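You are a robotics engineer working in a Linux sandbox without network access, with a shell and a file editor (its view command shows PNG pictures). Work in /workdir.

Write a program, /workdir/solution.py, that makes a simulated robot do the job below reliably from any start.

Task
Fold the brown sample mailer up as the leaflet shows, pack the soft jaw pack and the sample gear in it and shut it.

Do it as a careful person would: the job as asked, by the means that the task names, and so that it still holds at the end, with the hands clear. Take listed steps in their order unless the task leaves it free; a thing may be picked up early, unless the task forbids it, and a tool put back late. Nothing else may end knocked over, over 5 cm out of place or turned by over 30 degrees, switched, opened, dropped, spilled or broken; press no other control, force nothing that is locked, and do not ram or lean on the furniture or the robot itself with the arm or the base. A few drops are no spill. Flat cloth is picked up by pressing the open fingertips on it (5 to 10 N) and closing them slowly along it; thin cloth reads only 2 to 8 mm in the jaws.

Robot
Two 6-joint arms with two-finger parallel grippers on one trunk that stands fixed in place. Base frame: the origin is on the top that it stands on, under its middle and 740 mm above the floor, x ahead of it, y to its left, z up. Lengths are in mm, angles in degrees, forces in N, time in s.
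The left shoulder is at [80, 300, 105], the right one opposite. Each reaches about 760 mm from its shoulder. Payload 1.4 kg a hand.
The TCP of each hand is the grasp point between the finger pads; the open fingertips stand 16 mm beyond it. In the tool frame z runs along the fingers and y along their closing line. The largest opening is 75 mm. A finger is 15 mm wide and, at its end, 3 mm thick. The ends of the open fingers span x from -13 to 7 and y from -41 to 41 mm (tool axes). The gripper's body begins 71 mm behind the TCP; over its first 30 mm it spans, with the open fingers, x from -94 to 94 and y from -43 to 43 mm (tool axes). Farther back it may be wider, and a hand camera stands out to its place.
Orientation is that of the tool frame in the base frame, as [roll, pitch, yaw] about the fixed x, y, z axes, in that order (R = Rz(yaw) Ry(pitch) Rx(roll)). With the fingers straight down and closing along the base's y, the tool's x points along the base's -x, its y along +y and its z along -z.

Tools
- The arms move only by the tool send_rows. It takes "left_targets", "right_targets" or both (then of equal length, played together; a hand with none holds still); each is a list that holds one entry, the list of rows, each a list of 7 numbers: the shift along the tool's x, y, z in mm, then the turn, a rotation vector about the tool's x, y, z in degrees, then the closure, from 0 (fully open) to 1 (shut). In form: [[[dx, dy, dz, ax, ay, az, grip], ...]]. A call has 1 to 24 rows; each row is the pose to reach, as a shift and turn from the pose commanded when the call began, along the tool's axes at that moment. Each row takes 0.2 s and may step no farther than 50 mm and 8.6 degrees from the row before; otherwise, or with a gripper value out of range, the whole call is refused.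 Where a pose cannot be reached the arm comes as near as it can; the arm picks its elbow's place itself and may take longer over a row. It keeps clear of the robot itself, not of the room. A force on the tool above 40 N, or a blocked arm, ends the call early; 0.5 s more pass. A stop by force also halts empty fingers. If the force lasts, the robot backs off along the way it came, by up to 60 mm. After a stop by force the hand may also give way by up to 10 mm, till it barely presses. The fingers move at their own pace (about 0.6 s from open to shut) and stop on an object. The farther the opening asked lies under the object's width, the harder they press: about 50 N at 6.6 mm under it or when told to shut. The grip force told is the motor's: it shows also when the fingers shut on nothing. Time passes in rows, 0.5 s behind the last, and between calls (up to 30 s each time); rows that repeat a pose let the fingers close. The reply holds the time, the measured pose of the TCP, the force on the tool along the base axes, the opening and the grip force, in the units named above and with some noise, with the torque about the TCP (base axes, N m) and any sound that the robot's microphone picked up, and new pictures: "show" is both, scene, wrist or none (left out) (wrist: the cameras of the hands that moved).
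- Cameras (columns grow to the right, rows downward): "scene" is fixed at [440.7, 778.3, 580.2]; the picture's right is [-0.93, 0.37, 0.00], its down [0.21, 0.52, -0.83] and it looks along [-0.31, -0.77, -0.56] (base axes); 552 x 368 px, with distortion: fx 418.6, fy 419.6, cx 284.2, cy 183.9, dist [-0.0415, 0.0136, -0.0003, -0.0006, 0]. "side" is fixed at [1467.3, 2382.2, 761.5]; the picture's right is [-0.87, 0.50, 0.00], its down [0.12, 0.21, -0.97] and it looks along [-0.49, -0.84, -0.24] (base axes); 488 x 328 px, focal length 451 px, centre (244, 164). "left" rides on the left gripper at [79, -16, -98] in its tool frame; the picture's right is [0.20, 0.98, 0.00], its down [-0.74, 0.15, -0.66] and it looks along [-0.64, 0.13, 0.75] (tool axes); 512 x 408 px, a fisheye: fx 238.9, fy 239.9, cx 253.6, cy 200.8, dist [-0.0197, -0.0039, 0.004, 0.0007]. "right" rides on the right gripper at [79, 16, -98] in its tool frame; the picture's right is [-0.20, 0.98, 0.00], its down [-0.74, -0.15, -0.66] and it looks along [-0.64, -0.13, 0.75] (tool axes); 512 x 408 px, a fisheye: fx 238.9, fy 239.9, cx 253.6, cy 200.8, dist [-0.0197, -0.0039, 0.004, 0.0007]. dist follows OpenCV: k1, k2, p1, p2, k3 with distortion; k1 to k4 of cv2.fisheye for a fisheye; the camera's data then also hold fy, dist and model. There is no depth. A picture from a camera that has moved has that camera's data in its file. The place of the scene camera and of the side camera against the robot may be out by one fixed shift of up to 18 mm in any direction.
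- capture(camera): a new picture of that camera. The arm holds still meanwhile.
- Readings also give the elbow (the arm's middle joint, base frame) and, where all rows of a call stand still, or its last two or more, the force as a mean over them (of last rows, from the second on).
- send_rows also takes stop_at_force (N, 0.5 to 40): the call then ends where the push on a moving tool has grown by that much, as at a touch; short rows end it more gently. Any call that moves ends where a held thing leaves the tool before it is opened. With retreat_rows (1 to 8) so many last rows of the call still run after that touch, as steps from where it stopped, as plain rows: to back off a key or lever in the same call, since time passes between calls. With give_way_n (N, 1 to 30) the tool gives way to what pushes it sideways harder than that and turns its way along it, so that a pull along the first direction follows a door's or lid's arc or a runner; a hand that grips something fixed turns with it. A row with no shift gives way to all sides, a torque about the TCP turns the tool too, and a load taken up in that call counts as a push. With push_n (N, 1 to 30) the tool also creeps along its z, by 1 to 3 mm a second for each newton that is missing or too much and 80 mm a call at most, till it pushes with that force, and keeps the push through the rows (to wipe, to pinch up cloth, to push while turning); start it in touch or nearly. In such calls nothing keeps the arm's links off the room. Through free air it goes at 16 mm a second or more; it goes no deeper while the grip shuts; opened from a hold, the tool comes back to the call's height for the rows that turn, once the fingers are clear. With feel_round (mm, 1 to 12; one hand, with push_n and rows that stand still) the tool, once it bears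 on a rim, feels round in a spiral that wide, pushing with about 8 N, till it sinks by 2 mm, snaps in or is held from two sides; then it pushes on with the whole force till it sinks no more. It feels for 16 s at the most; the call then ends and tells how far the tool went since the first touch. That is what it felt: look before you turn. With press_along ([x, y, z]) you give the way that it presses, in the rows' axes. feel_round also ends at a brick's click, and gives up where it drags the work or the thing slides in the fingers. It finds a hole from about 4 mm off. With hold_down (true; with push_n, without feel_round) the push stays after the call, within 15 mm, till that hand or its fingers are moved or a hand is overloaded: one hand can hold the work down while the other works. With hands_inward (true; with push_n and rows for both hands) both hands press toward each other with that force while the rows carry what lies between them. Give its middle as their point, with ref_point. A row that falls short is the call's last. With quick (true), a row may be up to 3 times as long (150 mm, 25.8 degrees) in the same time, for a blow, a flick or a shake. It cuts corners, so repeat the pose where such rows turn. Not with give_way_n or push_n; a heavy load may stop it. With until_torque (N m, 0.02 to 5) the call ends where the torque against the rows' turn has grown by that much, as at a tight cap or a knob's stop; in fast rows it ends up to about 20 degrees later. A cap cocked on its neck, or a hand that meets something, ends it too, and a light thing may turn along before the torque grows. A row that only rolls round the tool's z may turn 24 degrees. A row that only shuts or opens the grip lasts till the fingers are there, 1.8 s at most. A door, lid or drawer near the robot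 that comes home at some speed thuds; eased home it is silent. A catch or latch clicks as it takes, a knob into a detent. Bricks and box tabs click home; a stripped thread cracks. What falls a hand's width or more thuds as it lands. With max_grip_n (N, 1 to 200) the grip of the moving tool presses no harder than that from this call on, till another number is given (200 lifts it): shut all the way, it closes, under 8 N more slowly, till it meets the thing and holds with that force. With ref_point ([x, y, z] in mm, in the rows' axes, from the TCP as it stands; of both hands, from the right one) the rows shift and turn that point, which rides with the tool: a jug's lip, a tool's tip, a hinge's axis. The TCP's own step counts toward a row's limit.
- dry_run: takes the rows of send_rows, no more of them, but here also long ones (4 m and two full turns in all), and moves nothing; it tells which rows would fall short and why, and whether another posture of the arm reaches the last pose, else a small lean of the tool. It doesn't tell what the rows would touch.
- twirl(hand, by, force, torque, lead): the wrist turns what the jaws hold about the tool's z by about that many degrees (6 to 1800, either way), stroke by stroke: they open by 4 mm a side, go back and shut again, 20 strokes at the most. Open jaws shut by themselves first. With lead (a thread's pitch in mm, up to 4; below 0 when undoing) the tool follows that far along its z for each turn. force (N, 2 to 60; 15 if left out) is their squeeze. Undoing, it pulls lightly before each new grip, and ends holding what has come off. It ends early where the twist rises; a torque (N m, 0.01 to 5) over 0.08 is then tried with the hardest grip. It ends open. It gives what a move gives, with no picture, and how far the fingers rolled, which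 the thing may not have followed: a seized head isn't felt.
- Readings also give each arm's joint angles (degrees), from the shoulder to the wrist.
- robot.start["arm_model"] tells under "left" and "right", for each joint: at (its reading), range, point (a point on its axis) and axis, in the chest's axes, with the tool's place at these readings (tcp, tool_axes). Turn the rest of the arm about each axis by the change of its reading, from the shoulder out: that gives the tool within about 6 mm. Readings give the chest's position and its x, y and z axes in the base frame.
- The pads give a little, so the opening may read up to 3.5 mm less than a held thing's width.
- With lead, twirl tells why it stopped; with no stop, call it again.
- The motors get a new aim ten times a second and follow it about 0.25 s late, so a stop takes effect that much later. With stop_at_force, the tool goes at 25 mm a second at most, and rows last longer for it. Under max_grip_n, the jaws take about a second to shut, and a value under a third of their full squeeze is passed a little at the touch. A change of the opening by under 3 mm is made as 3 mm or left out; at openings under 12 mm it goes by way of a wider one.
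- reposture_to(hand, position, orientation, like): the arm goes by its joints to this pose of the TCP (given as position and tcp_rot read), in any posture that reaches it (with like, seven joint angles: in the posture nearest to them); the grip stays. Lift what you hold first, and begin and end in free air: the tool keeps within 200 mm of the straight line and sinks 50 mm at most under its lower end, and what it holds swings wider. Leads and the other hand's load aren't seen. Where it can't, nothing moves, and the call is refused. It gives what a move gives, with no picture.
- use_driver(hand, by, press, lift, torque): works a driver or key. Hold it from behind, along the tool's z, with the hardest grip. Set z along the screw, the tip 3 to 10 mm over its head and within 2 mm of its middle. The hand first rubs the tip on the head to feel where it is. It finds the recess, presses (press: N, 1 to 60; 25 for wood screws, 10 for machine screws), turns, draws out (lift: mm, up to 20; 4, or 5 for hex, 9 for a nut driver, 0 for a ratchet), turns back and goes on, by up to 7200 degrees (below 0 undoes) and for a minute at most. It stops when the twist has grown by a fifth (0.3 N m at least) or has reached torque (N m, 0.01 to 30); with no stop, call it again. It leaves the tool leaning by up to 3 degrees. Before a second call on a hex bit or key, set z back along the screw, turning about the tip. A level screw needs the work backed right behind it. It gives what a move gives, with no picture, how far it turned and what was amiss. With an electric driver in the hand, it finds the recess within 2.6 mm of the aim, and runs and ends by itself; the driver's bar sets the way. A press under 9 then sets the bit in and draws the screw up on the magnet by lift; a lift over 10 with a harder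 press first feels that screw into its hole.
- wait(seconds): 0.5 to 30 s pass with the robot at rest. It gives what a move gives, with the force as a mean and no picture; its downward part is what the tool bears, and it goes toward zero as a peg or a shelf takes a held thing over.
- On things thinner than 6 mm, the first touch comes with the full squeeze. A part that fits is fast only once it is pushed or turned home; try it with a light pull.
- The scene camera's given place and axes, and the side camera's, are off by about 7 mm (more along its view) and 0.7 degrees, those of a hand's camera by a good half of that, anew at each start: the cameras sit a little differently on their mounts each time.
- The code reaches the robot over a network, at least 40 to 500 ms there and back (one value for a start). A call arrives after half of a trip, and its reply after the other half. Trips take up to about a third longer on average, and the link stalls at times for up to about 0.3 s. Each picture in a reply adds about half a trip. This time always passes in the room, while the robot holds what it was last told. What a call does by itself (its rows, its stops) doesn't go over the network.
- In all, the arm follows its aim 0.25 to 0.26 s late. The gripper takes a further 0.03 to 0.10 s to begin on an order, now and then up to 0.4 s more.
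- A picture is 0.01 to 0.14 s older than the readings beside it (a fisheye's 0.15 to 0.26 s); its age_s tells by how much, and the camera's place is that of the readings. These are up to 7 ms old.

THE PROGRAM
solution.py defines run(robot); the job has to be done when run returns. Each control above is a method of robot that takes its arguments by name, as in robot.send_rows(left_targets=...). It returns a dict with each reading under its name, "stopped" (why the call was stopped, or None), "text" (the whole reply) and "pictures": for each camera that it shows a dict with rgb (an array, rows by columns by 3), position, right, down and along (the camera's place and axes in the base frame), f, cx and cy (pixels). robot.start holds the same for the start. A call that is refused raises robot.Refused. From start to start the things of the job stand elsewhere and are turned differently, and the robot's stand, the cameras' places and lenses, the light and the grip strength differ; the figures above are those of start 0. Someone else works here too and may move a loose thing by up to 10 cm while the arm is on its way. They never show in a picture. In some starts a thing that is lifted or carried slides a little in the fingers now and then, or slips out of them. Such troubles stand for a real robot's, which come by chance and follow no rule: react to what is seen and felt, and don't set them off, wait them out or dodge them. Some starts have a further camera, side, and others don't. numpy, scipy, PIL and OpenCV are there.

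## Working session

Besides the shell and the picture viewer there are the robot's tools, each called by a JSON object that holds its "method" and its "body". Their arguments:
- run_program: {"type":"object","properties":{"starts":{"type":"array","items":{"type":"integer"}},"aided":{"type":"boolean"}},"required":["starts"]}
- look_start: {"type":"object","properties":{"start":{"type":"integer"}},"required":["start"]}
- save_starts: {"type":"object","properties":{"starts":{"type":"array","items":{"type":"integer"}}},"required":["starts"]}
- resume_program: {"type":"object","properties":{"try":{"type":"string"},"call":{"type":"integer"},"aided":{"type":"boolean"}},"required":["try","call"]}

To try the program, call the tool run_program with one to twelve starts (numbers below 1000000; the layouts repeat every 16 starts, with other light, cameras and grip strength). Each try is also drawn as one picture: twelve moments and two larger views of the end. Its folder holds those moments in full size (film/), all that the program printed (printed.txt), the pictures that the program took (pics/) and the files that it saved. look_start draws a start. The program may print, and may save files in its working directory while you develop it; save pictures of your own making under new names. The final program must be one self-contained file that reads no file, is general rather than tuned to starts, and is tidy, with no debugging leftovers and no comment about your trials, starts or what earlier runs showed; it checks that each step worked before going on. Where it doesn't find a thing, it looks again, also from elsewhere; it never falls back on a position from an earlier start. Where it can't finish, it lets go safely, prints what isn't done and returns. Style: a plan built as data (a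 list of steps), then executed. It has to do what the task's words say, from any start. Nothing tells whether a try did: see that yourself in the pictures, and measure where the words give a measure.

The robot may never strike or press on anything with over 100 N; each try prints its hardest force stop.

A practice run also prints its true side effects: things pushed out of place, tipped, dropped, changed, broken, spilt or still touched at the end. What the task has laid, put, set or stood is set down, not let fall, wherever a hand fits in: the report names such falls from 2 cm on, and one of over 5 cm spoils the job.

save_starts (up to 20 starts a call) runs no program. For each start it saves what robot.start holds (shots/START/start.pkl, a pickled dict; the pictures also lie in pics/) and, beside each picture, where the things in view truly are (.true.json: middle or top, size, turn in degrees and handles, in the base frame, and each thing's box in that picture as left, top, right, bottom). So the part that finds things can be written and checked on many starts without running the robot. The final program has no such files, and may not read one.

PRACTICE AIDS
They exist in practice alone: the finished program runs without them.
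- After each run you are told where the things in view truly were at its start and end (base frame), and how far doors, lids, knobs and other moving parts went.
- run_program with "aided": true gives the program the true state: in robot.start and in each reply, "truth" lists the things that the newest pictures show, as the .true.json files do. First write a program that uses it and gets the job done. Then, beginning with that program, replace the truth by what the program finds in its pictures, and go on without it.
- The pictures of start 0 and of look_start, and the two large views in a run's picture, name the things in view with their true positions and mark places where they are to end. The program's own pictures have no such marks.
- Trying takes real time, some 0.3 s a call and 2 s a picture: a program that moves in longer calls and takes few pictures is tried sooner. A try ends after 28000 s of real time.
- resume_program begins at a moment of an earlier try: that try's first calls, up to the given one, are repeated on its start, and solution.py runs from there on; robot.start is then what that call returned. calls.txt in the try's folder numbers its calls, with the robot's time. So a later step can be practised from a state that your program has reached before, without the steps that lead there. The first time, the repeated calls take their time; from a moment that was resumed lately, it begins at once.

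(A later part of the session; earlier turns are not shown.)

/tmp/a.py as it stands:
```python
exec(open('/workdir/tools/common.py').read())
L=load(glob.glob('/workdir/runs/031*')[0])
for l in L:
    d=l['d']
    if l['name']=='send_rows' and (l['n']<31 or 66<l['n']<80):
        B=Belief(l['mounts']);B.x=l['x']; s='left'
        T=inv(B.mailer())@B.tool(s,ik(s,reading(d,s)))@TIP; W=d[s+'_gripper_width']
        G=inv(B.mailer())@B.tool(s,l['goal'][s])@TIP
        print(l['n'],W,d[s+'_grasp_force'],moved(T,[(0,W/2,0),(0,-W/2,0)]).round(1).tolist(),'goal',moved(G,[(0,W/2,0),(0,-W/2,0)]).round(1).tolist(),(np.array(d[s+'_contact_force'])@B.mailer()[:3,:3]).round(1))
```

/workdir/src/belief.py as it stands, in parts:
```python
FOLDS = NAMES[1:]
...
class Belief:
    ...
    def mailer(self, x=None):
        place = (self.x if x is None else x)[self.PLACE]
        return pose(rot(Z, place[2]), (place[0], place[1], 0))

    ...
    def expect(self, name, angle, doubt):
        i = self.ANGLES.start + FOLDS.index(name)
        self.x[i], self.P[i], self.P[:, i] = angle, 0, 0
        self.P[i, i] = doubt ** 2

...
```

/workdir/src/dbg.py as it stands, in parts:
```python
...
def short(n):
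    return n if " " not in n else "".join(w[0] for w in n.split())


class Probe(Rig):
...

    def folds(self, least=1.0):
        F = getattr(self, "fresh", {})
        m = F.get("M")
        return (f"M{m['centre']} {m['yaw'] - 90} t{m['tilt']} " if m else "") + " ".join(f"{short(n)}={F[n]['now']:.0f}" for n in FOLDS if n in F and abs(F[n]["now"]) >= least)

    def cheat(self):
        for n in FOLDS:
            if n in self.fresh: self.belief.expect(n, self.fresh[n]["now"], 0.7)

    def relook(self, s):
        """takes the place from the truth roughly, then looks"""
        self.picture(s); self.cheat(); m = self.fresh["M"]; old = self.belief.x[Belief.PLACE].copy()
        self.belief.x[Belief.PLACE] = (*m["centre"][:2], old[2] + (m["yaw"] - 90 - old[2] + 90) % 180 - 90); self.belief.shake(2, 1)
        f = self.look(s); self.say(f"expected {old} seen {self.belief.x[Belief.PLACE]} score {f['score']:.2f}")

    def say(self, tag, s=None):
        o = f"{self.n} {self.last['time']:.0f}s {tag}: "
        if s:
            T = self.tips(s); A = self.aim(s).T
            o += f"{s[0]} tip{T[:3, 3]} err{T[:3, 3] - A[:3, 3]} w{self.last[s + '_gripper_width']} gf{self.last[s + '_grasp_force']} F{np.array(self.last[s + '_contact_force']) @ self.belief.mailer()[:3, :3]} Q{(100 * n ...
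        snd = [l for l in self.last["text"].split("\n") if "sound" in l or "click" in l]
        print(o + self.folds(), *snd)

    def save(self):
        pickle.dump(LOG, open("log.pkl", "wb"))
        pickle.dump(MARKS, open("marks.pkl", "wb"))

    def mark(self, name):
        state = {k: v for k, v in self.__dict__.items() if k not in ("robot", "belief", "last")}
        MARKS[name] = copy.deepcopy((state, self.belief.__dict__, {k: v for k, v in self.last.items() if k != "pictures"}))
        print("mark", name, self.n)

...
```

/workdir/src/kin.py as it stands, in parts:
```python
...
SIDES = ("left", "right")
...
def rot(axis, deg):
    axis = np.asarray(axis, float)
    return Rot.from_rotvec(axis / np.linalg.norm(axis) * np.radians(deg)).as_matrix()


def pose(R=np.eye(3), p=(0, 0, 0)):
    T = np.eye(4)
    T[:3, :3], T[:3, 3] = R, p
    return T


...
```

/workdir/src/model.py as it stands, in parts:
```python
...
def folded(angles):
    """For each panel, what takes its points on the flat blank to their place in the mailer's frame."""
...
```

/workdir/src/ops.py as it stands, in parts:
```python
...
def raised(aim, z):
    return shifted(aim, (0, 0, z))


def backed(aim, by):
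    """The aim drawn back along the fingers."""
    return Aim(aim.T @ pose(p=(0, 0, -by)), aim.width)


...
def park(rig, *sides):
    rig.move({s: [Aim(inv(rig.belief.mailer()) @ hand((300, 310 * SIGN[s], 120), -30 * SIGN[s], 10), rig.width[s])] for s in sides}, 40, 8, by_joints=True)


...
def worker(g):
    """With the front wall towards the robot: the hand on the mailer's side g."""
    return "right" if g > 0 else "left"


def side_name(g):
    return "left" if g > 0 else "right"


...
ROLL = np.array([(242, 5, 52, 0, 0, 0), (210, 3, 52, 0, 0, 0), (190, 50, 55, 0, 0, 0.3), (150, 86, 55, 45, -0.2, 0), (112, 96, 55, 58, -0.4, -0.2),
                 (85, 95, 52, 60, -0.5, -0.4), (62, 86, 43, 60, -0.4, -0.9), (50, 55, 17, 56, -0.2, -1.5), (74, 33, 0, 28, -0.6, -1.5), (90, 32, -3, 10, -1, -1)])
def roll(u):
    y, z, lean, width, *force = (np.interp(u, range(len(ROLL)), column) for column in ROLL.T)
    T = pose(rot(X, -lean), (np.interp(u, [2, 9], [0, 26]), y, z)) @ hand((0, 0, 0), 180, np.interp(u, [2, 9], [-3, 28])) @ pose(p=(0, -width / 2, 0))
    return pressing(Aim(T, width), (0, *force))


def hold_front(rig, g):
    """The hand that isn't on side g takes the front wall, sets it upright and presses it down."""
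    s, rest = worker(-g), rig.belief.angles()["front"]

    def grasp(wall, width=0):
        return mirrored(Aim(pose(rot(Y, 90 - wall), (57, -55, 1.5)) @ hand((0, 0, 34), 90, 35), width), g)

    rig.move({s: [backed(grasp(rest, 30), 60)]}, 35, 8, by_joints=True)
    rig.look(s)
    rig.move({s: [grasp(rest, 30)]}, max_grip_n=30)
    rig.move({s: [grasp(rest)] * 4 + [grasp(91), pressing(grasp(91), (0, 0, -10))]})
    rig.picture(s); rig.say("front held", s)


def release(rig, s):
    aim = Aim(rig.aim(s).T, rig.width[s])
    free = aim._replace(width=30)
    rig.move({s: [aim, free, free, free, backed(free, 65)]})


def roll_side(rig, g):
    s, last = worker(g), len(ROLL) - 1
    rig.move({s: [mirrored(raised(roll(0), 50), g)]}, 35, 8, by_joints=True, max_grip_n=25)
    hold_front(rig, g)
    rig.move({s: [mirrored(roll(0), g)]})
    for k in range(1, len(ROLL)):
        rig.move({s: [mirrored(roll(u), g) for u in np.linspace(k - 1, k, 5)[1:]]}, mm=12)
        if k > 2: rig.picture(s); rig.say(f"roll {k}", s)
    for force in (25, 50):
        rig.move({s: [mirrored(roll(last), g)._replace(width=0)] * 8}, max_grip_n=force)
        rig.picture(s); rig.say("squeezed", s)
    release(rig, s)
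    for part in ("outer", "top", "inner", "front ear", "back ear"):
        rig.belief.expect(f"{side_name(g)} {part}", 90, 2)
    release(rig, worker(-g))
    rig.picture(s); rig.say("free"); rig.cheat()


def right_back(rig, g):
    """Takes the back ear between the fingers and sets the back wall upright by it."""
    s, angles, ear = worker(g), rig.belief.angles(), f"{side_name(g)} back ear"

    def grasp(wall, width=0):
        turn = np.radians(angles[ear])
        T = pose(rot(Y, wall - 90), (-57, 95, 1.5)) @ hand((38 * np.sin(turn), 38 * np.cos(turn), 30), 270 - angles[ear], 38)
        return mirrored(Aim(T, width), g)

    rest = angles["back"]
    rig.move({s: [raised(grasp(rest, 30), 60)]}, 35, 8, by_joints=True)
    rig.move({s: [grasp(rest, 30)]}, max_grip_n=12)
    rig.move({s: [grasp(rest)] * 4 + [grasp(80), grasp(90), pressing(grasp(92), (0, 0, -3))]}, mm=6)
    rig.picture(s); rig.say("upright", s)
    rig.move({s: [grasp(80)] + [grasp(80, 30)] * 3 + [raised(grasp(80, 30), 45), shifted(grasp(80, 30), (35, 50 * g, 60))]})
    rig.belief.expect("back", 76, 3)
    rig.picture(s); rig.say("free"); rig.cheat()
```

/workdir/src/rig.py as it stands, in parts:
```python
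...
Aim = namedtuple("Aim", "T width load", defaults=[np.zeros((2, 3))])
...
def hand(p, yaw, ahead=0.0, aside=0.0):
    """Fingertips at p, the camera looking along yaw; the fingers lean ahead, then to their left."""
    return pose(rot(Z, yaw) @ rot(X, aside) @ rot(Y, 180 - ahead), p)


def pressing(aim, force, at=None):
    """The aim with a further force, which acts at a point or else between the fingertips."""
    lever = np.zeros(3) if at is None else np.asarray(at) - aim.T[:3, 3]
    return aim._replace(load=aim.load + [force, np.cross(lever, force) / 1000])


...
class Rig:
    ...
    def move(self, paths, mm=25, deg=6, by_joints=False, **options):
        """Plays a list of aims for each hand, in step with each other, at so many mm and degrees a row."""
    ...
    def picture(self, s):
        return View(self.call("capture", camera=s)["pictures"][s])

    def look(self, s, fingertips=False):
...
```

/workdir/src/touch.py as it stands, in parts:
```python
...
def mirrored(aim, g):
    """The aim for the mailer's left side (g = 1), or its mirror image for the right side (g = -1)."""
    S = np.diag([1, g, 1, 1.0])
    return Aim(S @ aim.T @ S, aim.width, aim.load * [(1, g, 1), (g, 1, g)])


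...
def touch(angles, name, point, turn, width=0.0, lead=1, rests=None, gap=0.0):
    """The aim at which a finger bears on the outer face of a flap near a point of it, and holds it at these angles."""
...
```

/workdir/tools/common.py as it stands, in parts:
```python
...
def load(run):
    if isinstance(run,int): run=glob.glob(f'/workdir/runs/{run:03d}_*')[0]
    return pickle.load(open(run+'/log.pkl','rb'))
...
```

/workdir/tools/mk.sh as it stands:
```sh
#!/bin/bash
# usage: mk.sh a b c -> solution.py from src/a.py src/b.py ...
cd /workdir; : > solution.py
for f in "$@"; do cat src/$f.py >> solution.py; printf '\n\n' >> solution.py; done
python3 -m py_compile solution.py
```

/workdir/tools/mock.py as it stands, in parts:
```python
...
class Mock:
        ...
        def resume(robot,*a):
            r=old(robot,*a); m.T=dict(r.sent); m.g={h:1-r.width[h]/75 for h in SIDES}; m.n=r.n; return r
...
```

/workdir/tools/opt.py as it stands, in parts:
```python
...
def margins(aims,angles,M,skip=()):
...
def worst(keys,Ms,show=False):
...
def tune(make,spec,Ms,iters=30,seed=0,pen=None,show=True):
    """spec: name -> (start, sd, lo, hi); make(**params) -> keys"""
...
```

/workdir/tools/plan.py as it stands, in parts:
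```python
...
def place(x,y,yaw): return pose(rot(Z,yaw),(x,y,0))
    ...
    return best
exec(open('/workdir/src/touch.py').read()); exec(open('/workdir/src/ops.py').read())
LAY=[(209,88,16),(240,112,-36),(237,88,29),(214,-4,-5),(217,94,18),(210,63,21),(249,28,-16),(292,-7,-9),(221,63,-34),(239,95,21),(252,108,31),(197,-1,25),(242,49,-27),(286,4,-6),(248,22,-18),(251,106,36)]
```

{"method": "resume_program", "body": {"try": "037_start4", "call": 173, "aided": true}}

```text
start 4: the program ran to its end; ended at 465 s after 39 calls; force stops 0; side effects: none; picture: runs/040_start4/film.png
truly, at the start (base frame, mm): brown sample mailer middle [217.0, 94.0, 2.0], turned 108.0 degrees; soft jaw pack middle [228.0, 372.0, 10.0], turned 27.0 degrees; brown sample mailer inside top [213.0, 93.0, 3.0], turned 108.0 degrees; sample gear middle [283.0, -300.0, 9.0], turned 20.0 degrees; thumb nut middle [315.0, -388.0, 7.0], turned 90.0 degrees; brown sample mailer right front ear middle [260.0, 235.0, 2.0], turned to -0.0 degrees (shut 90.0, open 0.0); thumb nut middle [250.0, -388.0, 7.0], turned 90.0 degrees; brown sample mailer front wall middle [299.0, 122.0, 2.0], turned to 0.0 degrees (shut 90.0, open 0.0); saddle clamp middle [255.0, -468.0, 8.0], turned 97.0 degrees; brown sample mailer right outer wall middle [176.0, 216.0, 2.0], turned to 0.0 degrees (shut 90.0, open 0.0); brown sample mailer right wall top middle [166.0, 248.0, 2.0], turned to -0.0 degrees (shut 90.0, open 0.0); ribbed hand grip middle [165.0, -379.0, 24.0], turned 90.0 degrees; brown sample mailer left inner wall middle [279.0, -92.0, 2.0], turned to 0.0 degrees (shut 90.0, open 0.0); brown sample mailer right inner wall middle [155.0, 280.0, 2.0], turned to 0.0 degrees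 (shut 90.0, open 0.0); knob holder middle [165.0, -378.0, 4.0], turned 90.0 degrees; brown sample mailer left wall top middle [269.0, -60.0, 2.0], turned to 0.0 degrees (shut 90.0, open 0.0)
truly, at the end (base frame, mm): brown sample mailer middle [278.0, 3.0, 2.0], turned -89.0 degrees; soft jaw pack middle [228.0, 372.0, 10.0], turned 27.0 degrees; brown sample mailer inside top [282.0, 3.0, 3.0], turned -89.0 degrees; sample gear middle [283.0, -300.0, 9.0], turned 20.0 degrees; brown sample mailer left inner wall middle [276.0, 116.0, 72.0], turned to 67.0 degrees (shut 90.0, open 0.0); brown sample mailer right front ear middle [242.0, -96.0, 35.0], turned to 82.8 degrees (shut 90.0, open 0.0); brown sample mailer left front ear middle [239.0, 99.0, 35.0], turned to 85.8 degrees (shut 90.0, open 0.0); brown sample mailer left wall top middle [276.0, 140.0, 52.0], turned to 27.8 degrees (shut 90.0, open 0.0); brown sample mailer left outer wall middle [276.0, 121.0, 25.0], turned to 51.0 degrees (shut 90.0, open 0.0); brown sample mailer right back ear middle [323.0, -95.0, 37.0], turned to 80.5 degrees (shut 90.0, open 0.0); brown sample mailer right outer wall middle [281.0, -126.0, 2.0], turned to 0.3 degrees (shut 90.0, open 0.0); brown sample mailer front wall middle [216.0, 2.0, 31.0], turned to 78.8 degrees (shut 90.0, open 0.0); brown sample mailer left back ear middle [319.0, 103.0, 37.0], turned to 80.3 degrees (shut 90.0, open 0.0); brown sample mailer right wall top middle [282.0, -160.0, 2.0], turned to -1.2 degrees (shut 90.0, open 0.0); brown sample mailer right lid wing middle [371.0, -105.0, 113.0], turned to 0.4 degrees (shut 90.0, open 0.0); brown sample mailer right inner wall middle [282.0, -193.0, 7.0], turned to 11.0 degrees (shut 90.0,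 open 0.0)
truly, parts that move: brown sample mailer right front ear turns from 90 (shut) to 0 (open) degrees: -0 at the start, -0 to 83 on the way, 82.8 at the end; brown sample mailer front wall turns from 90 (shut) to 0 (open) degrees: 0 at the start, 0 to 91.6 on the way, 78.8 at the end; brown sample mailer right outer wall turns from 90 (shut) to 0 (open) degrees: 0 at the start, 0 to 0.5 on the way, 0.3 at the end; brown sample mailer right wall top turns from 90 (shut) to 0 (open) degrees: -0 at the start, -1.2 to -0 on the way, -1.2 at the end; brown sample mailer left inner wall turns from 90 (shut) to 0 (open) degrees: 0 at the start, 0 to 114.9 on the way, 67 at the end; brown sample mailer right inner wall turns from 90 (shut) to 0 (open) degrees: 0 at the start, 0 to 11 on the way, 11 at the end; brown sample mailer left wall top turns from 90 (shut) to 0 (open) degrees: 0 at the start, -1.3 to 55.1 on the way, 27.8 at the end; brown sample mailer left front ear turns from 90 (shut) to 0 (open) degrees: 85.8 at the start, 85.7 to 90.1 on the way, 85.8 at the end
80 411s free: M[280.0, 5.0, 2.0] -180.0 t0 front=67 lid=4 li=11 rt=-1 ri=11 rfe=86 rbe=79 rw=-2
182 411s expected [282.7   4.2 179.2] seen [285.3   3.3 179.9] score 0.56: M[280.0, 5.0, 2.0] -180.0 t0 front=67 lid=4 li=11 rt=-1 ri=11 rfe=86 rbe=79 rw=-2
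mark righted 182
188 427s front held: r tip[55.8 59.9 30.2] err[-0.6  4.9 -5.3] w2.4 gf29.3 F[-0.8 -0.8  8.8] Q[-10   3   2] M[279.0, 4.0, 2.0] -180.0 t0 front=91 back=72 lt=-1 li=11 lfe=83 lbe=80 rt=-1 ri=11 rbe=79
193 435s roll 3: l tip[   1.9 -163.5   65.7] err[-1.8 -0.6 -1.9] w44.9 gf0.1 F[-1.5 -1.2  0. ] Q[5 2 1] M[280.0, 2.0, 2.0] -181.0 t0 front=91 back=72 lt=-1 lfe=83 lbe=80 ro=45 rt=9 ri=26 rfe=87 rbe=79 rw=-1
195 438s roll 4: l tip[   7.4 -129.    71.9] err[-0.  -0.4 -0.3] w57.8 gf0.1 F[-1.  -1.1  0.2] Q[ 6 -3  2] M[280.0, 2.0, 2.0] -181.0 t0 front=91 back=71 lt=-1 lfe=83 lbe=80 ro=72 rt=7 ri=23 rfe=89 rbe=82 rw=-1
197 441s roll 5: l tip[  11.2 -103.1   70.5] err[ 0.1  0.3 -0.9] w60.8 gf0.0 F[ 0.1 -1.   0.8] Q[ 3 -1  0] M[280.0, 2.0, 2.0] -181.0 t0 front=91 back=71 lt=-1 lfe=83 lbe=80 ro=90 rt=6 ri=22 rfe=90 rbe=90 rw=-1
199 443s roll 6: l tip[ 12.6 -86.2  65.4] err[-2.2 -2.2 -0.1] w60.8 gf0.1 F[-2.  -3.8  0.9] Q[ 8 -2 -1] M[280.0, 2.0, 2.0] -181.0 t0 front=91 back=71 lt=-1 lfe=83 lbe=80 ro=90 rt=29 ri=33 rfe=90 rbe=93 rw=-1
201 447s roll 7: l tip[ 13.7 -73.2  50.5] err[-4.9  3.6  3.7] w57.8 gf0.5 F[ 0.4 -1.   2.1] Q[12  2 -1] M[280.0, 2.0, 2.0] -181.0 t0 front=91 back=71 lt=-1 lfe=83 lbe=80 ro=90 rt=55 ri=47 rfe=90 rbe=98 rw=-1
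203 449s roll 8: l tip[ 14.  -78.6  43.5] err[-8.3  9.4 10.5] w35.5 gf5.7 F[ 3.  -3.2  5.8] Q[11  6 11] M[280.0, 2.0, 2.0] -181.0 t0 front=91 back=71 lt=-1 lfe=83 lbe=80 ro=90 rt=35 ri=100 rfe=90 rbe=93 rw=-1
205 452s roll 9: l tip[ 14.5 -82.3  44.1] err[-11.5  12.7  11.9] w28.9 gf22.3 F[-2.5 -2.6  4. ] Q[ 59 -10 -23] M[280.0, 2.0, 2.0] -181.0 t0 front=91 back=71 lt=-1 lfe=83 lbe=80 ro=90 rt=29 ri=110 rfe=90 rbe=91 rw=-1
207 455s squeezed: l tip[ 14.4 -82.6  44. ] err[-11.6  12.3  11.8] w28.1 gf23.5 F[-0.7 -2.2  6.5] Q[ 44  -2 -12] M[280.0, 2.0, 2.0] -181.0 t0 front=91 back=72 lt=-1 lfe=83 lbe=80 ro=90 rt=28 ri=111 rfe=90 rbe=91 rw=-1
209 458s squeezed: l tip[ 15.5 -85.1  44. ] err[-10.5   9.8  11.7] w23.2 gf46.3 F[-0.5 -4.9  5.6] Q[ 71   0 -17] M[280.0, 2.0, 2.0] -181.0 t0 front=91 back=73 lt=-1 lfe=83 lbe=80 ro=90 rt=30 ri=115 rfe=90 rbe=89 rw=-1
212 464s free: M[278.0, 3.0, 2.0] -179.0 t0 front=79 lt=-1 li=11 lfe=83 lbe=80 ro=51 rt=28 ri=67 rfe=86 rbe=80
mark rolled 212
```

```bash
cd /workdir; head -1 runs/040_start4/printed.txt; python3 - <<'EOF'
p='/workdir/src/dbg.py'; s=open(p).read()
a=s.index('    def folds'); b=s.index('    def cheat')
s=s[:a]+'''    def folds(self, least=1.5):
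        F = getattr(self, "fresh", {}); told = self.__dict__.setdefault("told", {})
        m = F.get("M"); o = []
        if m:
            v = (*map(int, m["centre"][:2]), int((m["yaw"] - 90) % 360), m["tilt"])
            if told.get("M") != v: o.append(f"M{v}")
            told["M"] = v
        for n in FOLDS:
            if n in F and abs(F[n]["now"] - told.get(n, 0)) >= least:
                told[n] = F[n]["now"]; o.append(f"{short(n)}={told[n]:.0f}")
        return " ".join(o)

'''+s[b:]
s=s.replace('''o += f"{s[0]} tip{T[:3, 3]} err{T[:3, 3] - A[:3, 3]} w{self.last[s + '_gripper_width']} gf{self.last[s + '_grasp_force']} F{np.array(self.last[s + '_contact_force']) @ self.belief.mailer()[:3, :3]} Q{(100 * np.array(self.last[s + '_torque']) @ self.belief.mailer()[:3, :3]).round().astype(int)} "''',
'''v = lambda a: ",".join(f"{x:.0f}" for x in a)
            o += f"{s[0]}({v(T[:3, 3])}) e({v(T[:3, 3] - A[:3, 3])}) w{self.last[s + '_gripper_width']}/{self.last[s + '_grasp_force']:.0f} F({v(np.array(self.last[s + '_contact_force']) @ self.belief.mailer()[:3, :3])}) "''')
s=s.replace('''o = f"{self.n} {self.last['time']:.0f}s {tag}: "''','''o = f"{self.n} {tag}: "''')
open(p,'w').write(s)
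EOF
cat > /tmp/b.py <<'EOF'
exec(open('/workdir/tools/common.py').read())
for r in sys.argv[1].split(','):
  L=load(glob.glob(f'/workdir/runs/{int(r):03d}_start*')[0]); o=[]
  for l in L:
    t=l['d'].get('truth') or []
    if l['d'].get('pictures'):
        for x in t:
            if x['name'].endswith(sys.argv[2]): o.append(f"{l['n']}:{x['now']:.1f}")
  print(r,*o)
EOF
python3 /tmp/b.py 35,36,37,40 "back wall"; python3 /tmp/b.py 21,36,37,40 "front wall"
```

```text
178 407s upright: l tip[ -13.2 -103.6   25. ] err[ 5.3 -2.2 -5.1] w2.7 gf13.1 F[-1.1  0.1  3. ] Q[ 2  0 -2] M[278.0, 6.0, 2.0] -179.0 t0 front=67 back=90 lid=4 li=11 rt=-1 ri=11 rfe=86 rbe=79 rw=-2
35 51:0.0 58:-0.0 59:-0.0 60:-0.0 64:-0.0 68:0.0 70:11.3 72:21.5 74:85.9 77:131.0 80:73.9 81:73.9 82:73.9
36 90:71.0 91:71.0 100:69.1 101:69.1 104:69.1 109:69.1 112:67.4 114:67.4 117:67.4 120:67.4 122:67.3 127:67.3 132:67.3 135:68.4 137:68.4 140:68.4 143:68.4 145:68.4
37 128:68.8 133:68.8 136:70.6 138:70.1 142:70.1 145:70.1 147:70.1 152:70.1 157:70.1 160:68.2 162:68.2 166:68.2 169:68.2 171:68.2 176:68.1 181:68.1 183:68.1 185:68.1 187:68.1 189:68.1 191:68.0 193:67.0 195:65.0 197:64.4 199:64.3 201:65.1 203:65.7
40 178:89.6 188:71.9 193:71.8 195:71.1 197:70.8 199:70.8 201:70.9 203:70.8 205:71.2 207:71.8 209:72.7
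21 4:0.0 5:0.0 7:0.0 8:0.0 10:0.0 11:0.0 13:0.0 14:0.0 17:0.0 22:47.0 25:20.0 28:20.0 34:134.1 37:78.5 38:78.5 39:78.5 46:78.5 47:78.5 49:78.5 54:78.1 56:78.1
36 90:78.5 91:78.5 100:78.5 101:78.5 104:78.5 109:78.5 112:78.4 114:78.4 117:78.4 120:107.4 122:78.5 127:78.5 132:78.4 135:78.4 137:78.4 140:78.4 143:94.4 145:78.5
37 104:78.5 111:78.4 112:78.4 113:78.4 116:78.4 123:78.3 124:78.3 125:78.3 128:78.3 133:78.3 136:78.3 138:78.3 142:78.3 145:68.8 147:68.8 152:68.8 157:68.8 160:68.8 162:68.8 166:68.8 169:67.0 171:67.0 176:67.0 181:67.0 183:67.0 185:67.0 187:67.0 189:67.1 191:67.1 193:67.1 195:66.1 197:65.3 199:65.8 201:67.2 203:67.1
40 178:67.0 180:67.0 181:67.0 182:67.0 185:67.0 188:91.1 193:91.2 195:91.2 197:91.2 199:91.2 201:91.2 203:91.2 205:91.3 207:91.3 209:91.4 212:78.8
```

```bash
cd /workdir; cat > /tmp/o9.py <<'EOF'
exec(open('/workdir/tools/opt.py').read())
Ms=[place(285,0,180)]
E={f'{s} {w} ear':85 for s in SIDES for w in('front','back')}
def H(ear,ah,wall=92):
    t=np.radians(ear); return mirrored(Aim(pose(rot(Y,wall-90),(-57,95,1.5))@hand((36*np.sin(t),36*np.cos(t),28),270-ear,ah),3),-1)
ang=[(0,0,14),(0,0,14),(20,8,22),(45,9,26),(72,7,23),(90,6,22),(90,29,33),(90,55,50),(90,70,80),(90,90,90)]
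for ear,ah in((85,38),(70,38),(70,30)):
  print(ear,ah)
  K=[({'right':roll(u),'left':H(ear,ah)},dict(E,front=80,back=92,lid=4,tuck=13,**{'right back ear':ear,'left outer':ang[u][0],'left top':ang[u][1],'left inner':ang[u][2]}),('right back ear','left outer','left top','left inner','left front ear','left back ear')) for u in (4,5,6,7,8,9)]
  worst(K,Ms,True)
EOF
python3 /tmp/o9.py
```

```text
85 38
    l:fing/right wing=-5 l:plate/card=-1 r:fing/left wing=10 r:plate/card=32 [  7. 129.  72.] [-20. -98.  28.]
    r:fing/left wing=-11 l:fing/right wing=-5 l:plate/card=-1 r:plate/card=13 [ 11. 103.  71.] [-20. -98.  28.]
    r:fing/left wing=-14 l:fing/right wing=-5 r:plate/card=-2 l:plate/card=-1 [15. 84. 66.] [-20. -98.  28.]
    l:fing/right wing=-5 r:fing/lid=-4 r:plate/card=-2 l:plate/card=-1 [19. 77. 47.] [-20. -98.  28.]
    l:fing/right wing=-5 r:motor/card=-3 l:plate/card=-1 hh=-1 [22. 88. 33.] [-20. -98.  28.]
    l:fing/right wing=-5 l:plate/card=-1 hh=1 r:motor/card=14 [26. 95. 32.] [-20. -98.  28.]
70 38
    l:fing/right wing=-8 l:plate/card=-7 r:fing/left wing=10 l:q3=29 [  7. 129.  72.] [ -22. -107.   28.]
    r:fing/left wing=-11 l:fing/right wing=-8 l:plate/card=-7 r:plate/card=13 [ 11. 103.  71.] [ -22. -107.   28.]
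    r:fing/left wing=-14 l:fing/right wing=-8 l:plate/card=-7 r:plate/card=-2 [15. 84. 66.] [ -22. -107.   28.]
    l:fing/right wing=-8 l:plate/card=-7 r:fing/lid=-4 r:plate/card=-2 [19. 77. 47.] [ -22. -107.   28.]
    l:fing/right wing=-8 l:plate/card=-7 r:motor/card=-3 r:fing/left wing=17 [22. 88. 33.] [ -22. -107.   28.]
    l:fing/right wing=-8 l:plate/card=-7 r:motor/card=14 r:fing/front=25 [26. 95. 32.] [ -22. -107.   28.]
70 30
    l:fing/right wing=-16 l:plate/card=-11 r:fing/left wing=10 r:plate/card=32 [  7. 129.  72.] [ -22. -107.   28.]
    l:fing/right wing=-16 l:plate/card=-11 r:fing/left wing=-11 r:plate/card=13 [ 11. 103.  71.] [ -22. -107.   28.]
    l:fing/right wing=-16 r:fing/left wing=-14 l:plate/card=-11 r:plate/card=-2 [15. 84. 66.] [ -22. -107.   28.]
    l:fing/right wing=-16 l:plate/card=-11 r:fing/lid=-4 r:plate/card=-2 [19. 77. 47.] [ -22. -107.   28.]
    l:fing/right wing=-16 l:plate/card=-11 r:motor/card=-3 r:fing/left wing=17 [22. 88. 33.] [ -22. -107.   28.]
    l:fing/right wing=-16 l:plate/card=-11 r:motor/card=14 r:fing/front=25 [26. 95. 32.] [ -22. -107.   28.]
```

```bash
cd /workdir; python3 /tmp/b.py 35 "mailer lid"; python3 /tmp/b.py 35 "flap";  grep -E "held|90:" runs/035_start4/printed.txt; cat > /tmp/o10.py <<'EOF'
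exec(open('/workdir/tools/opt.py').read())
Ms=[place(255,110,90)]
def push(angle,lean,y=-55,h=54): return touch({"back": angle}, "back", (-57-h, y), (-90, 0, lean))
for hx,has in((18,-27),(5,-20),(25,-27)):
 H=Aim(hand((hx, -55, 3), -90, 0, has), 0)
 for b,lean in((131,40),(146,32),(146,40)):
  for lid in (0,-15,-30,-45):
    A=dict(front=78,back=b,lid=lid,tuck=13); o=margins({'right':push(b,lean),'left':H},A,Ms[0],('back',))
    print(hx,b,lean,lid,{k:round(v) for k,v in o.items() if v<15})
EOF
python3 /tmp/o10.py | head -24
```

```text
35 51:0.0 58:-0.0 59:-0.0 60:-0.0 64:-0.0 68:0.3 70:9.1 72:29.7 74:18.5 77:-6.4 80:4.3 81:4.3 82:4.3
35 51:-0.0 58:13.7 59:13.7 60:13.7 64:13.7 68:15.1 70:17.9 72:15.0 74:15.0 77:13.3 80:13.3 81:13.3 82:13.3
74 157s 90: r tip[-58.1 -55.3  62.5] err[ 1.9 -0.3  7. ] w0.0 gf39.2 F[-3.6 -0.3  0.7] Q[-2  0 -1] M[256.0, 114.0, 2.0] -269.0 t0 front=70 back=86 lid=18 tuck=15
77 166s held: r tip[-14.3 -55.1  49.3] err[ 4.4 -0.1  9.7] w0.0 gf38.3 F[-3.2  0.2  4.7] Q[ 0 -3  5] M[256.0, 114.0, 2.0] -269.0 t0 front=70 back=131 lid=-6 tuck=13 rw=-3
18 131 40 0 {'r:fing/lid': 6, 'l:plate/card': -12, 'l:fing/right front ear': -8}
18 131 40 -15 {'r:fing/lid': 6, 'l:plate/card': 1, 'l:fing/right front ear': -8}
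18 131 40 -30 {'r:fing/lid': 6, 'l:plate/card': 1, 'l:fing/right front ear': -8}
18 131 40 -45 {'r:plate/card': 15, 'r:fing/lid': 6, 'l:plate/card': 1, 'l:fing/right front ear': -8}
18 146 32 0 {'r:fing/lid': 6, 'l:plate/card': -12, 'l:fing/right wing': -18}
18 146 32 -15 {'r:fing/lid': 6, 'l:cyl/card': -16, 'l:fing/right front ear': -8}
18 146 32 -30 {'r:fing/lid': 6, 'l:plate/card': -9, 'l:fing/right front ear': -8}
18 146 32 -45 {'r:fing/lid': 6, 'l:plate/card': 1, 'l:fing/right front ear': -8}
18 146 40 0 {'r:fing/lid': 6, 'l:plate/card': -12, 'l:fing/right wing': -18}
18 146 40 -15 {'r:fing/lid': 6, 'l:cyl/card': -16, 'l:fing/right front ear': -8}
18 146 40 -30 {'r:fing/lid': 6, 'l:plate/card': -9, 'l:fing/right front ear': -8}
18 146 40 -45 {'r:fing/lid': 6, 'l:plate/card': 1, 'l:fing/right front ear': -8}
5 131 40 0 {'r:fing/lid': 6, 'l:cyl/card': -27, 'l:fing/right wing': -6, 'hh': 13}
5 131 40 -15 {'r:fing/lid': 6, 'l:plate/card': -13, 'l:fing/right wing': 7, 'hh': 13}
5 131 40 -30 {'r:fing/lid': 6, 'l:plate/card': -4, 'hh': 13}
5 131 40 -45 {'r:plate/card': 15, 'r:fing/lid': 6, 'l:plate/card': 0, 'hh': 13}
5 146 32 0 {'r:fing/lid': 6, 'l:plate/card': -13, 'l:fing/lid': -18, 'hh': 4}
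5 146 32 -15 {'r:fing/lid': 6, 'l:cyl/card': -17, 'l:fing/lid': -15, 'hh': 4}
5 146 32 -30 {'r:fing/lid': 6, 'l:cyl/card': -19, 'l:fing/right wing': -13, 'hh': 4}
5 146 32 -45 {'r:fing/lid': 6, 'l:plate/card': -13, 'l:fing/right wing': 4, 'hh': 4}
5 146 40 0 {'r:fing/lid': 6, 'l:plate/card': -13, 'l:fing/lid': -18, 'hh': 5}
5 146 40 -15 {'r:fing/lid': 6, 'l:cyl/card': -17, 'l:fing/lid': -15, 'hh': 5}
5 146 40 -30 {'r:fing/lid': 6, 'l:cyl/card': -19, 'l:fing/right wing': -13, 'hh': 5}
5 146 40 -45 {'r:fing/lid': 6, 'l:plate/card': -13, 'l:fing/right wing': 4, 'hh': 5}
```

```bash
cd /workdir; cat > /tmp/o11.py <<'EOF'
exec(open('/workdir/tools/opt.py').read())
Ms=[place(285,0,180)]
E={f'{s} {w} ear':85 for s in SIDES for w in('front','back')}
def H(A,y,depth,ah,w=3,back=0):
    F=folded(A)['lid']@pose(rot(Y,-90),(-228+depth,y,1.5))
    return backed(Aim(F@hand((0,0,0),90,ah),w),back)
ang=[(0,0,14),(0,0,14),(20,8,22),(45,9,26),(72,7,23),(90,6,22),(90,29,33),(90,55,50),(90,70,80),(90,90,90)]
for y,depth,ah in((-40,14,0),(-65,24,25),(-70,30,35)):
  print(y,depth,ah)
  A=dict(E,front=80,back=68,lid=4,tuck=13)
  K=[({'left':H(A,y,depth,ah,40,b)},A,()) for b in (75,0)]
  for lid in (-15,-25):
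    A=dict(E,front=80,back=92,lid=lid,tuck=2)
    K+=[({'right':roll(u),'left':H(A,y,depth,ah)},dict(A,**{'left outer':ang[u][0],'left top':ang[u][1],'left inner':ang[u][2]}),('lid','tuck','left outer','left top','left inner','left front ear','left back ear')) for u in (6,8)]
  worst(K,Ms,True)
EOF
python3 /tmp/o11.py
```

```text
-40 14 0
    lreach=-157 [-133.  -40.  221.]
    lreach=-152 [-110.  -40.  149.]
    lreach=-149 [15. 84. 66.] [-76. -40. 156.]
    lreach=-149 [22. 88. 33.] [-76. -40. 156.]
    lreach=-151 [15. 84. 66.] [-92. -40. 151.]
    lreach=-151 [22. 88. 33.] [-92. -40. 151.]
-65 24 25
    lreach=-150 [-127.  -97.  204.]
    l:q4=-23 l:plate/card=6 l:fing/tuck=10 l:self=100 [-106.  -65.  140.]
    l:q4=-1 l:plate/card=5 l:fing/right wing=9 r:plate/card=15 [15. 84. 66.] [-74. -65. 146.]
    l:q4=-1 l:plate/card=5 l:fing/right wing=9 r:plate/card=36 [22. 88. 33.] [-74. -65. 146.]
    l:q4=-29 l:plate/card=5 l:fing/right wing=9 r:q3=28 [15. 84. 66.] [-88. -65. 142.]
    l:q4=-29 l:plate/card=5 l:fing/right wing=9 r:plate/card=36 [22. 88. 33.] [-88. -65. 142.]
-70 30 35
    lreach=-146 [-124. -113.  193.]
    l:q4=-2 l:plate/card=10 l:fing/tuck=10 l:self=105 [-105.  -70.  134.]
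    l:fing/right wing=-0 l:plate/card=9 l:q4=15 r:plate/card=15 [15. 84. 66.] [-73. -70. 140.]
    l:fing/right wing=-0 l:plate/card=9 l:q4=15 r:plate/card=36 [22. 88. 33.] [-73. -70. 140.]
    l:q4=-8 l:fing/right wing=-0 l:plate/card=9 r:q3=28 [15. 84. 66.] [-86. -70. 136.]
    l:q4=-8 l:fing/right wing=-0 l:plate/card=9 r:plate/card=36 [22. 88. 33.] [-86. -70. 136.]
```

```bash
cd /workdir; cat > /tmp/o9.py <<'EOF'
exec(open('/workdir/tools/opt.py').read())
Ms=[place(285,0,180)]
E={f'{s} {w} ear':85 for s in SIDES for w in('front','back')}
def H(ear,ah,d,h,wall=92):
    t=np.radians(ear); return mirrored(Aim(pose(rot(Y,wall-90),(-57,95,1.5))@hand((d*np.sin(t),d*np.cos(t),h),270-ear,ah),3),-1)
ang=[(0,0,14),(0,0,14),(20,8,22),(45,9,26),(72,7,23),(90,6,22),(90,29,33),(90,55,50),(90,70,80),(90,90,90)]
def make(ear,ah,d,h,x0,x1,ah0,ah1):
    def R(u):
        y,z,lean,w=ROLL[u,:4]; v=(u-4)/5
        return Aim(pose(rot(X,-lean),(x0+(x1-x0)*v,y,z))@hand((0,0,0),180,ah0+(ah1-ah0)*v)@pose(p=(0,-w/2,0)),w)
    return [({'right':R(u),'left':H(ear,ah,d,h)},dict(E,front=80,back=92,lid=float(sys.argv[1]),tuck=13,**{'right back ear':ear,'left outer':ang[u][0],'left top':ang[u][1],'left inner':ang[u][2]}),('right back ear','left outer','left top','left inner','left front ear','left back ear')) for u in (4,5,6,7,8,9)]
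for seed in(0,1): tune(make,dict(ear=(75,8,55,95),ah=(40,5,20,55),d=(42,3,30,45),h=(25,4,15,35),x0=(25,8,0,35),x1=(25,8,0,33),ah0=(10,8,-5,35),ah1=(22,8,0,35)),Ms,30,seed,show=seed==0)
EOF
export OMP_NUM_THREADS=1; (python3 /tmp/o9.py 4 > /tmp/a.txt &  python3 /tmp/o9.py -10 > /tmp/b.txt; wait); cat /tmp/a.txt /tmp/b.txt
```

```text
13 {'ear': 67, 'ah': 46, 'd': 45, 'h': 32, 'x0': 29, 'x1': 26, 'ah0': 13, 'ah1': 35}
    l:fing/right wing=13 l:plate/card=14 l:q3=14 r:q3=18 [ 29. 129.  72.] [ -14. -113.   32.]
    r:q3=13 l:fing/right wing=13 l:plate/card=14 l:q3=14 [ 28. 103.  71.] [ -14. -113.   32.]
    l:fing/right wing=13 l:plate/card=14 r:fing/left wing=14 l:q3=14 [28. 84. 66.] [ -14. -113.   32.]
    l:fing/right wing=13 l:plate/card=14 l:q3=14 r:plate/card=18 [27. 77. 47.] [ -14. -113.   32.]
    l:fing/right wing=13 l:plate/card=14 l:q3=14 r:fing/front=23 [27. 88. 33.] [ -14. -113.   32.]
    l:fing/right wing=13 l:plate/card=14 l:q3=14 r:fing/front=16 [26. 95. 32.] [ -14. -113.   32.]
12 {'ear': 67, 'ah': 46, 'd': 45, 'h': 32, 'x0': 32, 'x1': 22, 'ah0': 12, 'ah1': 35}
20 {'ear': 64, 'ah': 42, 'd': 45, 'h': 35, 'x0': 30, 'x1': 17, 'ah0': 6, 'ah1': 34}
    l:q3=20 l:fing/right front ear=22 l:plate/card=22 r:q3=29 [ 30. 129.  72.] [ -15. -115.   35.]
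    l:q3=20 r:q3=21 l:fing/right front ear=22 l:plate/card=22 [ 27. 103.  71.] [ -15. -115.   35.]
    l:q3=20 l:fing/right front ear=22 l:plate/card=22 r:q3=22 [25. 84. 66.] [ -15. -115.   35.]
    l:q3=20 l:fing/right front ear=22 l:plate/card=22 r:plate/card=28 [22. 77. 47.] [ -15. -115.   35.]
    l:q3=20 l:fing/right front ear=22 l:plate/card=22 r:plate/card=33 [20. 88. 33.] [ -15. -115.   35.]
    l:q3=20 l:fing/right front ear=22 l:plate/card=22 r:plate/card=28 [17. 95. 32.] [ -15. -115.   35.]
20 {'ear': 64, 'ah': 42, 'd': 45, 'h': 35, 'x0': 32, 'x1': 19, 'ah0': 6, 'ah1': 34}
```

```bash
cd /workdir; python3 - <<'EOF'
p='/workdir/src/ops.py'; s=open(p).read()
s=s.replace("(np.interp(u, [2, 9], [0, 26]), y, z)) @ hand((0, 0, 0), 180, np.interp(u, [2, 9], [-3, 28]))","(np.interp(u, [1, 4, 9], [15, 29, 25]), y, z)) @ hand((0, 0, 0), 180, np.interp(u, [1, 4, 9], [0, 12, 35]))")
s=s.replace("def roll_side(rig, g):","def roll_side(rig, g, holder):").replace("    hold_front(rig, g)\n    rig.move({s: [mirrored(roll(0), g)]})","    holder(rig, g)\n    rig.move({s: [mirrored(roll(0), g)]})")
s=s[:s.index('def right_back')]+'''def hold_back(rig, g):
    """The hand that isn't on side g takes the back ear there, and holds the back wall upright and the base down by it."""
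    s, angles = worker(-g), rig.belief.angles()
    rest, ear = angles["back"], angles[f"{side_name(-g)} back ear"]

    def grasp(wall, ear, width=0, down=0, at=None):
        T = pose(rot(Y, wall - 90), (-57, 95, 1.5)) @ pose(rot(Z, -ear)) @ hand((0, 42, 28), 270, 45)
        return mirrored(pressing(Aim(T, width), (0, 0, -down), at), -g)

    rig.move({s: [raised(grasp(rest, ear, 30), 60)]}, 35, 8, by_joints=True)
    rig.look(s)
    rig.move({s: [grasp(rest, ear, 30)]}, max_grip_n=50)
    rig.move({s: [grasp(rest, ear)] * 4 + [grasp(rest / 2 + 45, ear, 0, 2), grasp(91, 70, 0, 5), grasp(92, 70, 0, 11, (-14, 65, 30))]}, mm=6)
    rig.belief.expect("back", 91, 2)
    rig.picture(s); rig.say("back held", s)
'''
open(p,'w').write(s)
EOF
cat > src/e16.py <<'EOF'
def run(robot):
    r = Probe.resume(robot, "037", "ears")
    try:
        park(r, "right")
        hold_front(r, 1); release(r, "left"); r.relook("left")
        r.mark("righted")
        roll_side(r, -1, hold_back)
        r.mark("rolled")
    finally:
        r.save()
EOF
tools/mk.sh kin cam model track belief rig touch dbg ops e16; OMP_NUM_THREADS=1 python3 tools/mock.py 4
```

```text
mock done 212 calls 42 s
```

{"method": "resume_program", "body": {"try": "037_start4", "call": 173, "aided": true}}

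```text
start 4: the program ran to its end; ended at 461 s after 39 calls; force stops 0; side effects: none; picture: runs/041_start4/film.png
truly, at the start (base frame, mm): brown sample mailer middle [217.0, 94.0, 2.0], turned 108.0 degrees; soft jaw pack middle [228.0, 372.0, 10.0], turned 27.0 degrees; brown sample mailer inside top [213.0, 93.0, 3.0], turned 108.0 degrees; sample gear middle [283.0, -300.0, 9.0], turned 20.0 degrees; thumb nut middle [315.0, -388.0, 7.0], turned 90.0 degrees; brown sample mailer right front ear middle [260.0, 235.0, 2.0], turned to -0.0 degrees (shut 90.0, open 0.0); thumb nut middle [250.0, -388.0, 7.0], turned 90.0 degrees; brown sample mailer front wall middle [299.0, 122.0, 2.0], turned to 0.0 degrees (shut 90.0, open 0.0); saddle clamp middle [255.0, -468.0, 8.0], turned 97.0 degrees; brown sample mailer right outer wall middle [176.0, 216.0, 2.0], turned to 0.0 degrees (shut 90.0, open 0.0); brown sample mailer right wall top middle [166.0, 248.0, 2.0], turned to -0.0 degrees (shut 90.0, open 0.0); ribbed hand grip middle [165.0, -379.0, 24.0], turned 90.0 degrees; brown sample mailer left inner wall middle [279.0, -92.0, 2.0], turned to 0.0 degrees (shut 90.0, open 0.0); brown sample mailer right inner wall middle [155.0, 280.0, 2.0], turned to 0.0 degrees (shut 90.0, open 0.0); knob holder middle [165.0, -378.0, 4.0], turned 90.0 degrees; brown sample mailer left wall top middle [269.0, -60.0, 2.0], turned to 0.0 degrees (shut 90.0, open 0.0)
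truly, at the end (base frame, mm): brown sample mailer middle [274.0, 7.0, 2.0], turned -92.0 degrees; soft jaw pack middle [228.0, 372.0, 10.0], turned 27.0 degrees; brown sample mailer inside top [278.0, 7.0, 3.0], turned -92.0 degrees; sample gear middle [283.0, -300.0, 9.0], turned 20.0 degrees; brown sample mailer right front ear middle [233.0, -90.0, 35.0], turned to 83.1 degrees (shut 90.0, open 0.0); brown sample mailer left front ear middle [238.0, 105.0, 35.0], turned to 85.8 degrees (shut 90.0, open 0.0); brown sample mailer right outer wall middle [270.0, -122.0, 2.0], turned to 0.5 degrees (shut 90.0, open 0.0); brown sample mailer right back ear middle [313.0, -97.0, 36.0], turned to 70.3 degrees (shut 90.0, open 0.0); brown sample mailer right wall top middle [270.0, -156.0, 2.0], turned to -1.2 degrees (shut 90.0, open 0.0); brown sample mailer right inner wall middle [269.0, -188.0, 7.0], turned to 11.0 degrees (shut 90.0, open 0.0); brown sample mailer left inner wall middle [278.0, 165.0, 39.0], turned to 17.4 degrees (shut 90.0, open 0.0); brown sample mailer front wall middle [211.0, 9.0, 31.0], turned to 78.2 degrees (shut 90.0, open 0.0); brown sample mailer right lid wing middle [355.0, -104.0, 115.0], turned to 0.4 degrees (shut 90.0, open 0.0); brown sample mailer left outer wall middle [277.0, 136.0, 2.0], turned to 0.6 degrees (shut 90.0, open 0.0); brown sample mailer left back ear middle [317.0, 105.0, 36.0], turned to 80.3 degrees (shut 90.0, open 0.0); brown sample mailer left wall top middle [278.0, 167.0, 6.0], turned to 77.2 degrees (shut 90.0, open 0.0)
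truly, parts that move: brown sample mailer right front ear turns from 90 (shut) to 0 (open) degrees: -0 at the start, -0 to 83.1 on the way, 83.1 at the end; brown sample mailer front wall turns from 90 (shut) to 0 (open) degrees: 0 at the start, 0 to 90.7 on the way, 78.2 at the end; brown sample mailer right outer wall turns from 90 (shut) to 0 (open) degrees: 0 at the start, 0 to 0.9 on the way, 0.5 at the end; brown sample mailer right wall top turns from 90 (shut) to 0 (open) degrees: -0 at the start, -1.2 to -0 on the way, -1.2 at the end; brown sample mailer left inner wall turns from 90 (shut) to 0 (open) degrees: 0 at the start, 0 to 36.9 on the way, 17.4 at the end; brown sample mailer right inner wall turns from 90 (shut) to 0 (open) degrees: 0 at the start, 0 to 11 on the way, 11 at the end; brown sample mailer left wall top turns from 90 (shut) to 0 (open) degrees: 0 at the start, -1.3 to 130.5 on the way, 77.2 at the end; brown sample mailer left front ear turns from 90 (shut) to 0 (open) degrees: 85.8 at the start, 85.7 to 91.3 on the way, 85.8 at the end
179 front held: l(56,-58,32) e(-1,-3,-3) w2.5/28 F(1,-0,8) M(278, 6, 179, 0) front=91 back=68 lid=4 lfe=83 ri=11 rfe=86 rbe=80
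182 expected [284.1   4.  179.1] seen [281.7   5.  178.8] score 0.44: front=79 li=11
mark righted 182
188 back held: r(-13,114,22) e(3,5,-6) w2.2/55 F(1,0,8) M(278, 5, 178, 0) back=92 lbe=68
193 roll 3: l(23,-164,64) e(-1,-1,-3) w44.7/1 F(-2,-3,-0) M(276, 4, 179, 0) ro=5 rt=36 ri=28
195 roll 4: l(26,-132,69) e(-3,-3,-3) w58.0/0 F(-1,-2,1) rt=67 ri=37
197 roll 5: l(27,-105,69) e(-1,-2,-2) w61.0/0 F(2,-1,-0) rt=99 ri=34
199 roll 6: l(27,-86,65) e(-0,-2,-1) w61.0/0 F(1,-2,-0) rt=113 ri=31
201 roll 7: l(26,-78,45) e(-0,-1,-2) w55.0/0 F(2,-1,0) ro=-0 rt=121 rbe=83
203 roll 8: l(26,-86,32) e(1,2,-1) w31.5/1 F(1,-1,0) rt=128 ri=30 rfe=89 rbe=89
205 roll 9: l(26,-90,31) e(1,5,-1) w9.3/0 F(-2,0,1) rt=130 rbe=91
207 squeezed: l(26,-90,32) e(1,5,-1) w2.5/28 F(0,-1,1) M(275, 4, 179, 0) lbe=70 rfe=91
209 squeezed: l(27,-90,31) e(2,5,-1) w2.2/55 F(1,-1,1) M(275, 3, 180, 0)
212 free: M(274, 7, 178, 0) rt=77 ri=17 rfe=86 rbe=80
mark rolled 212
```

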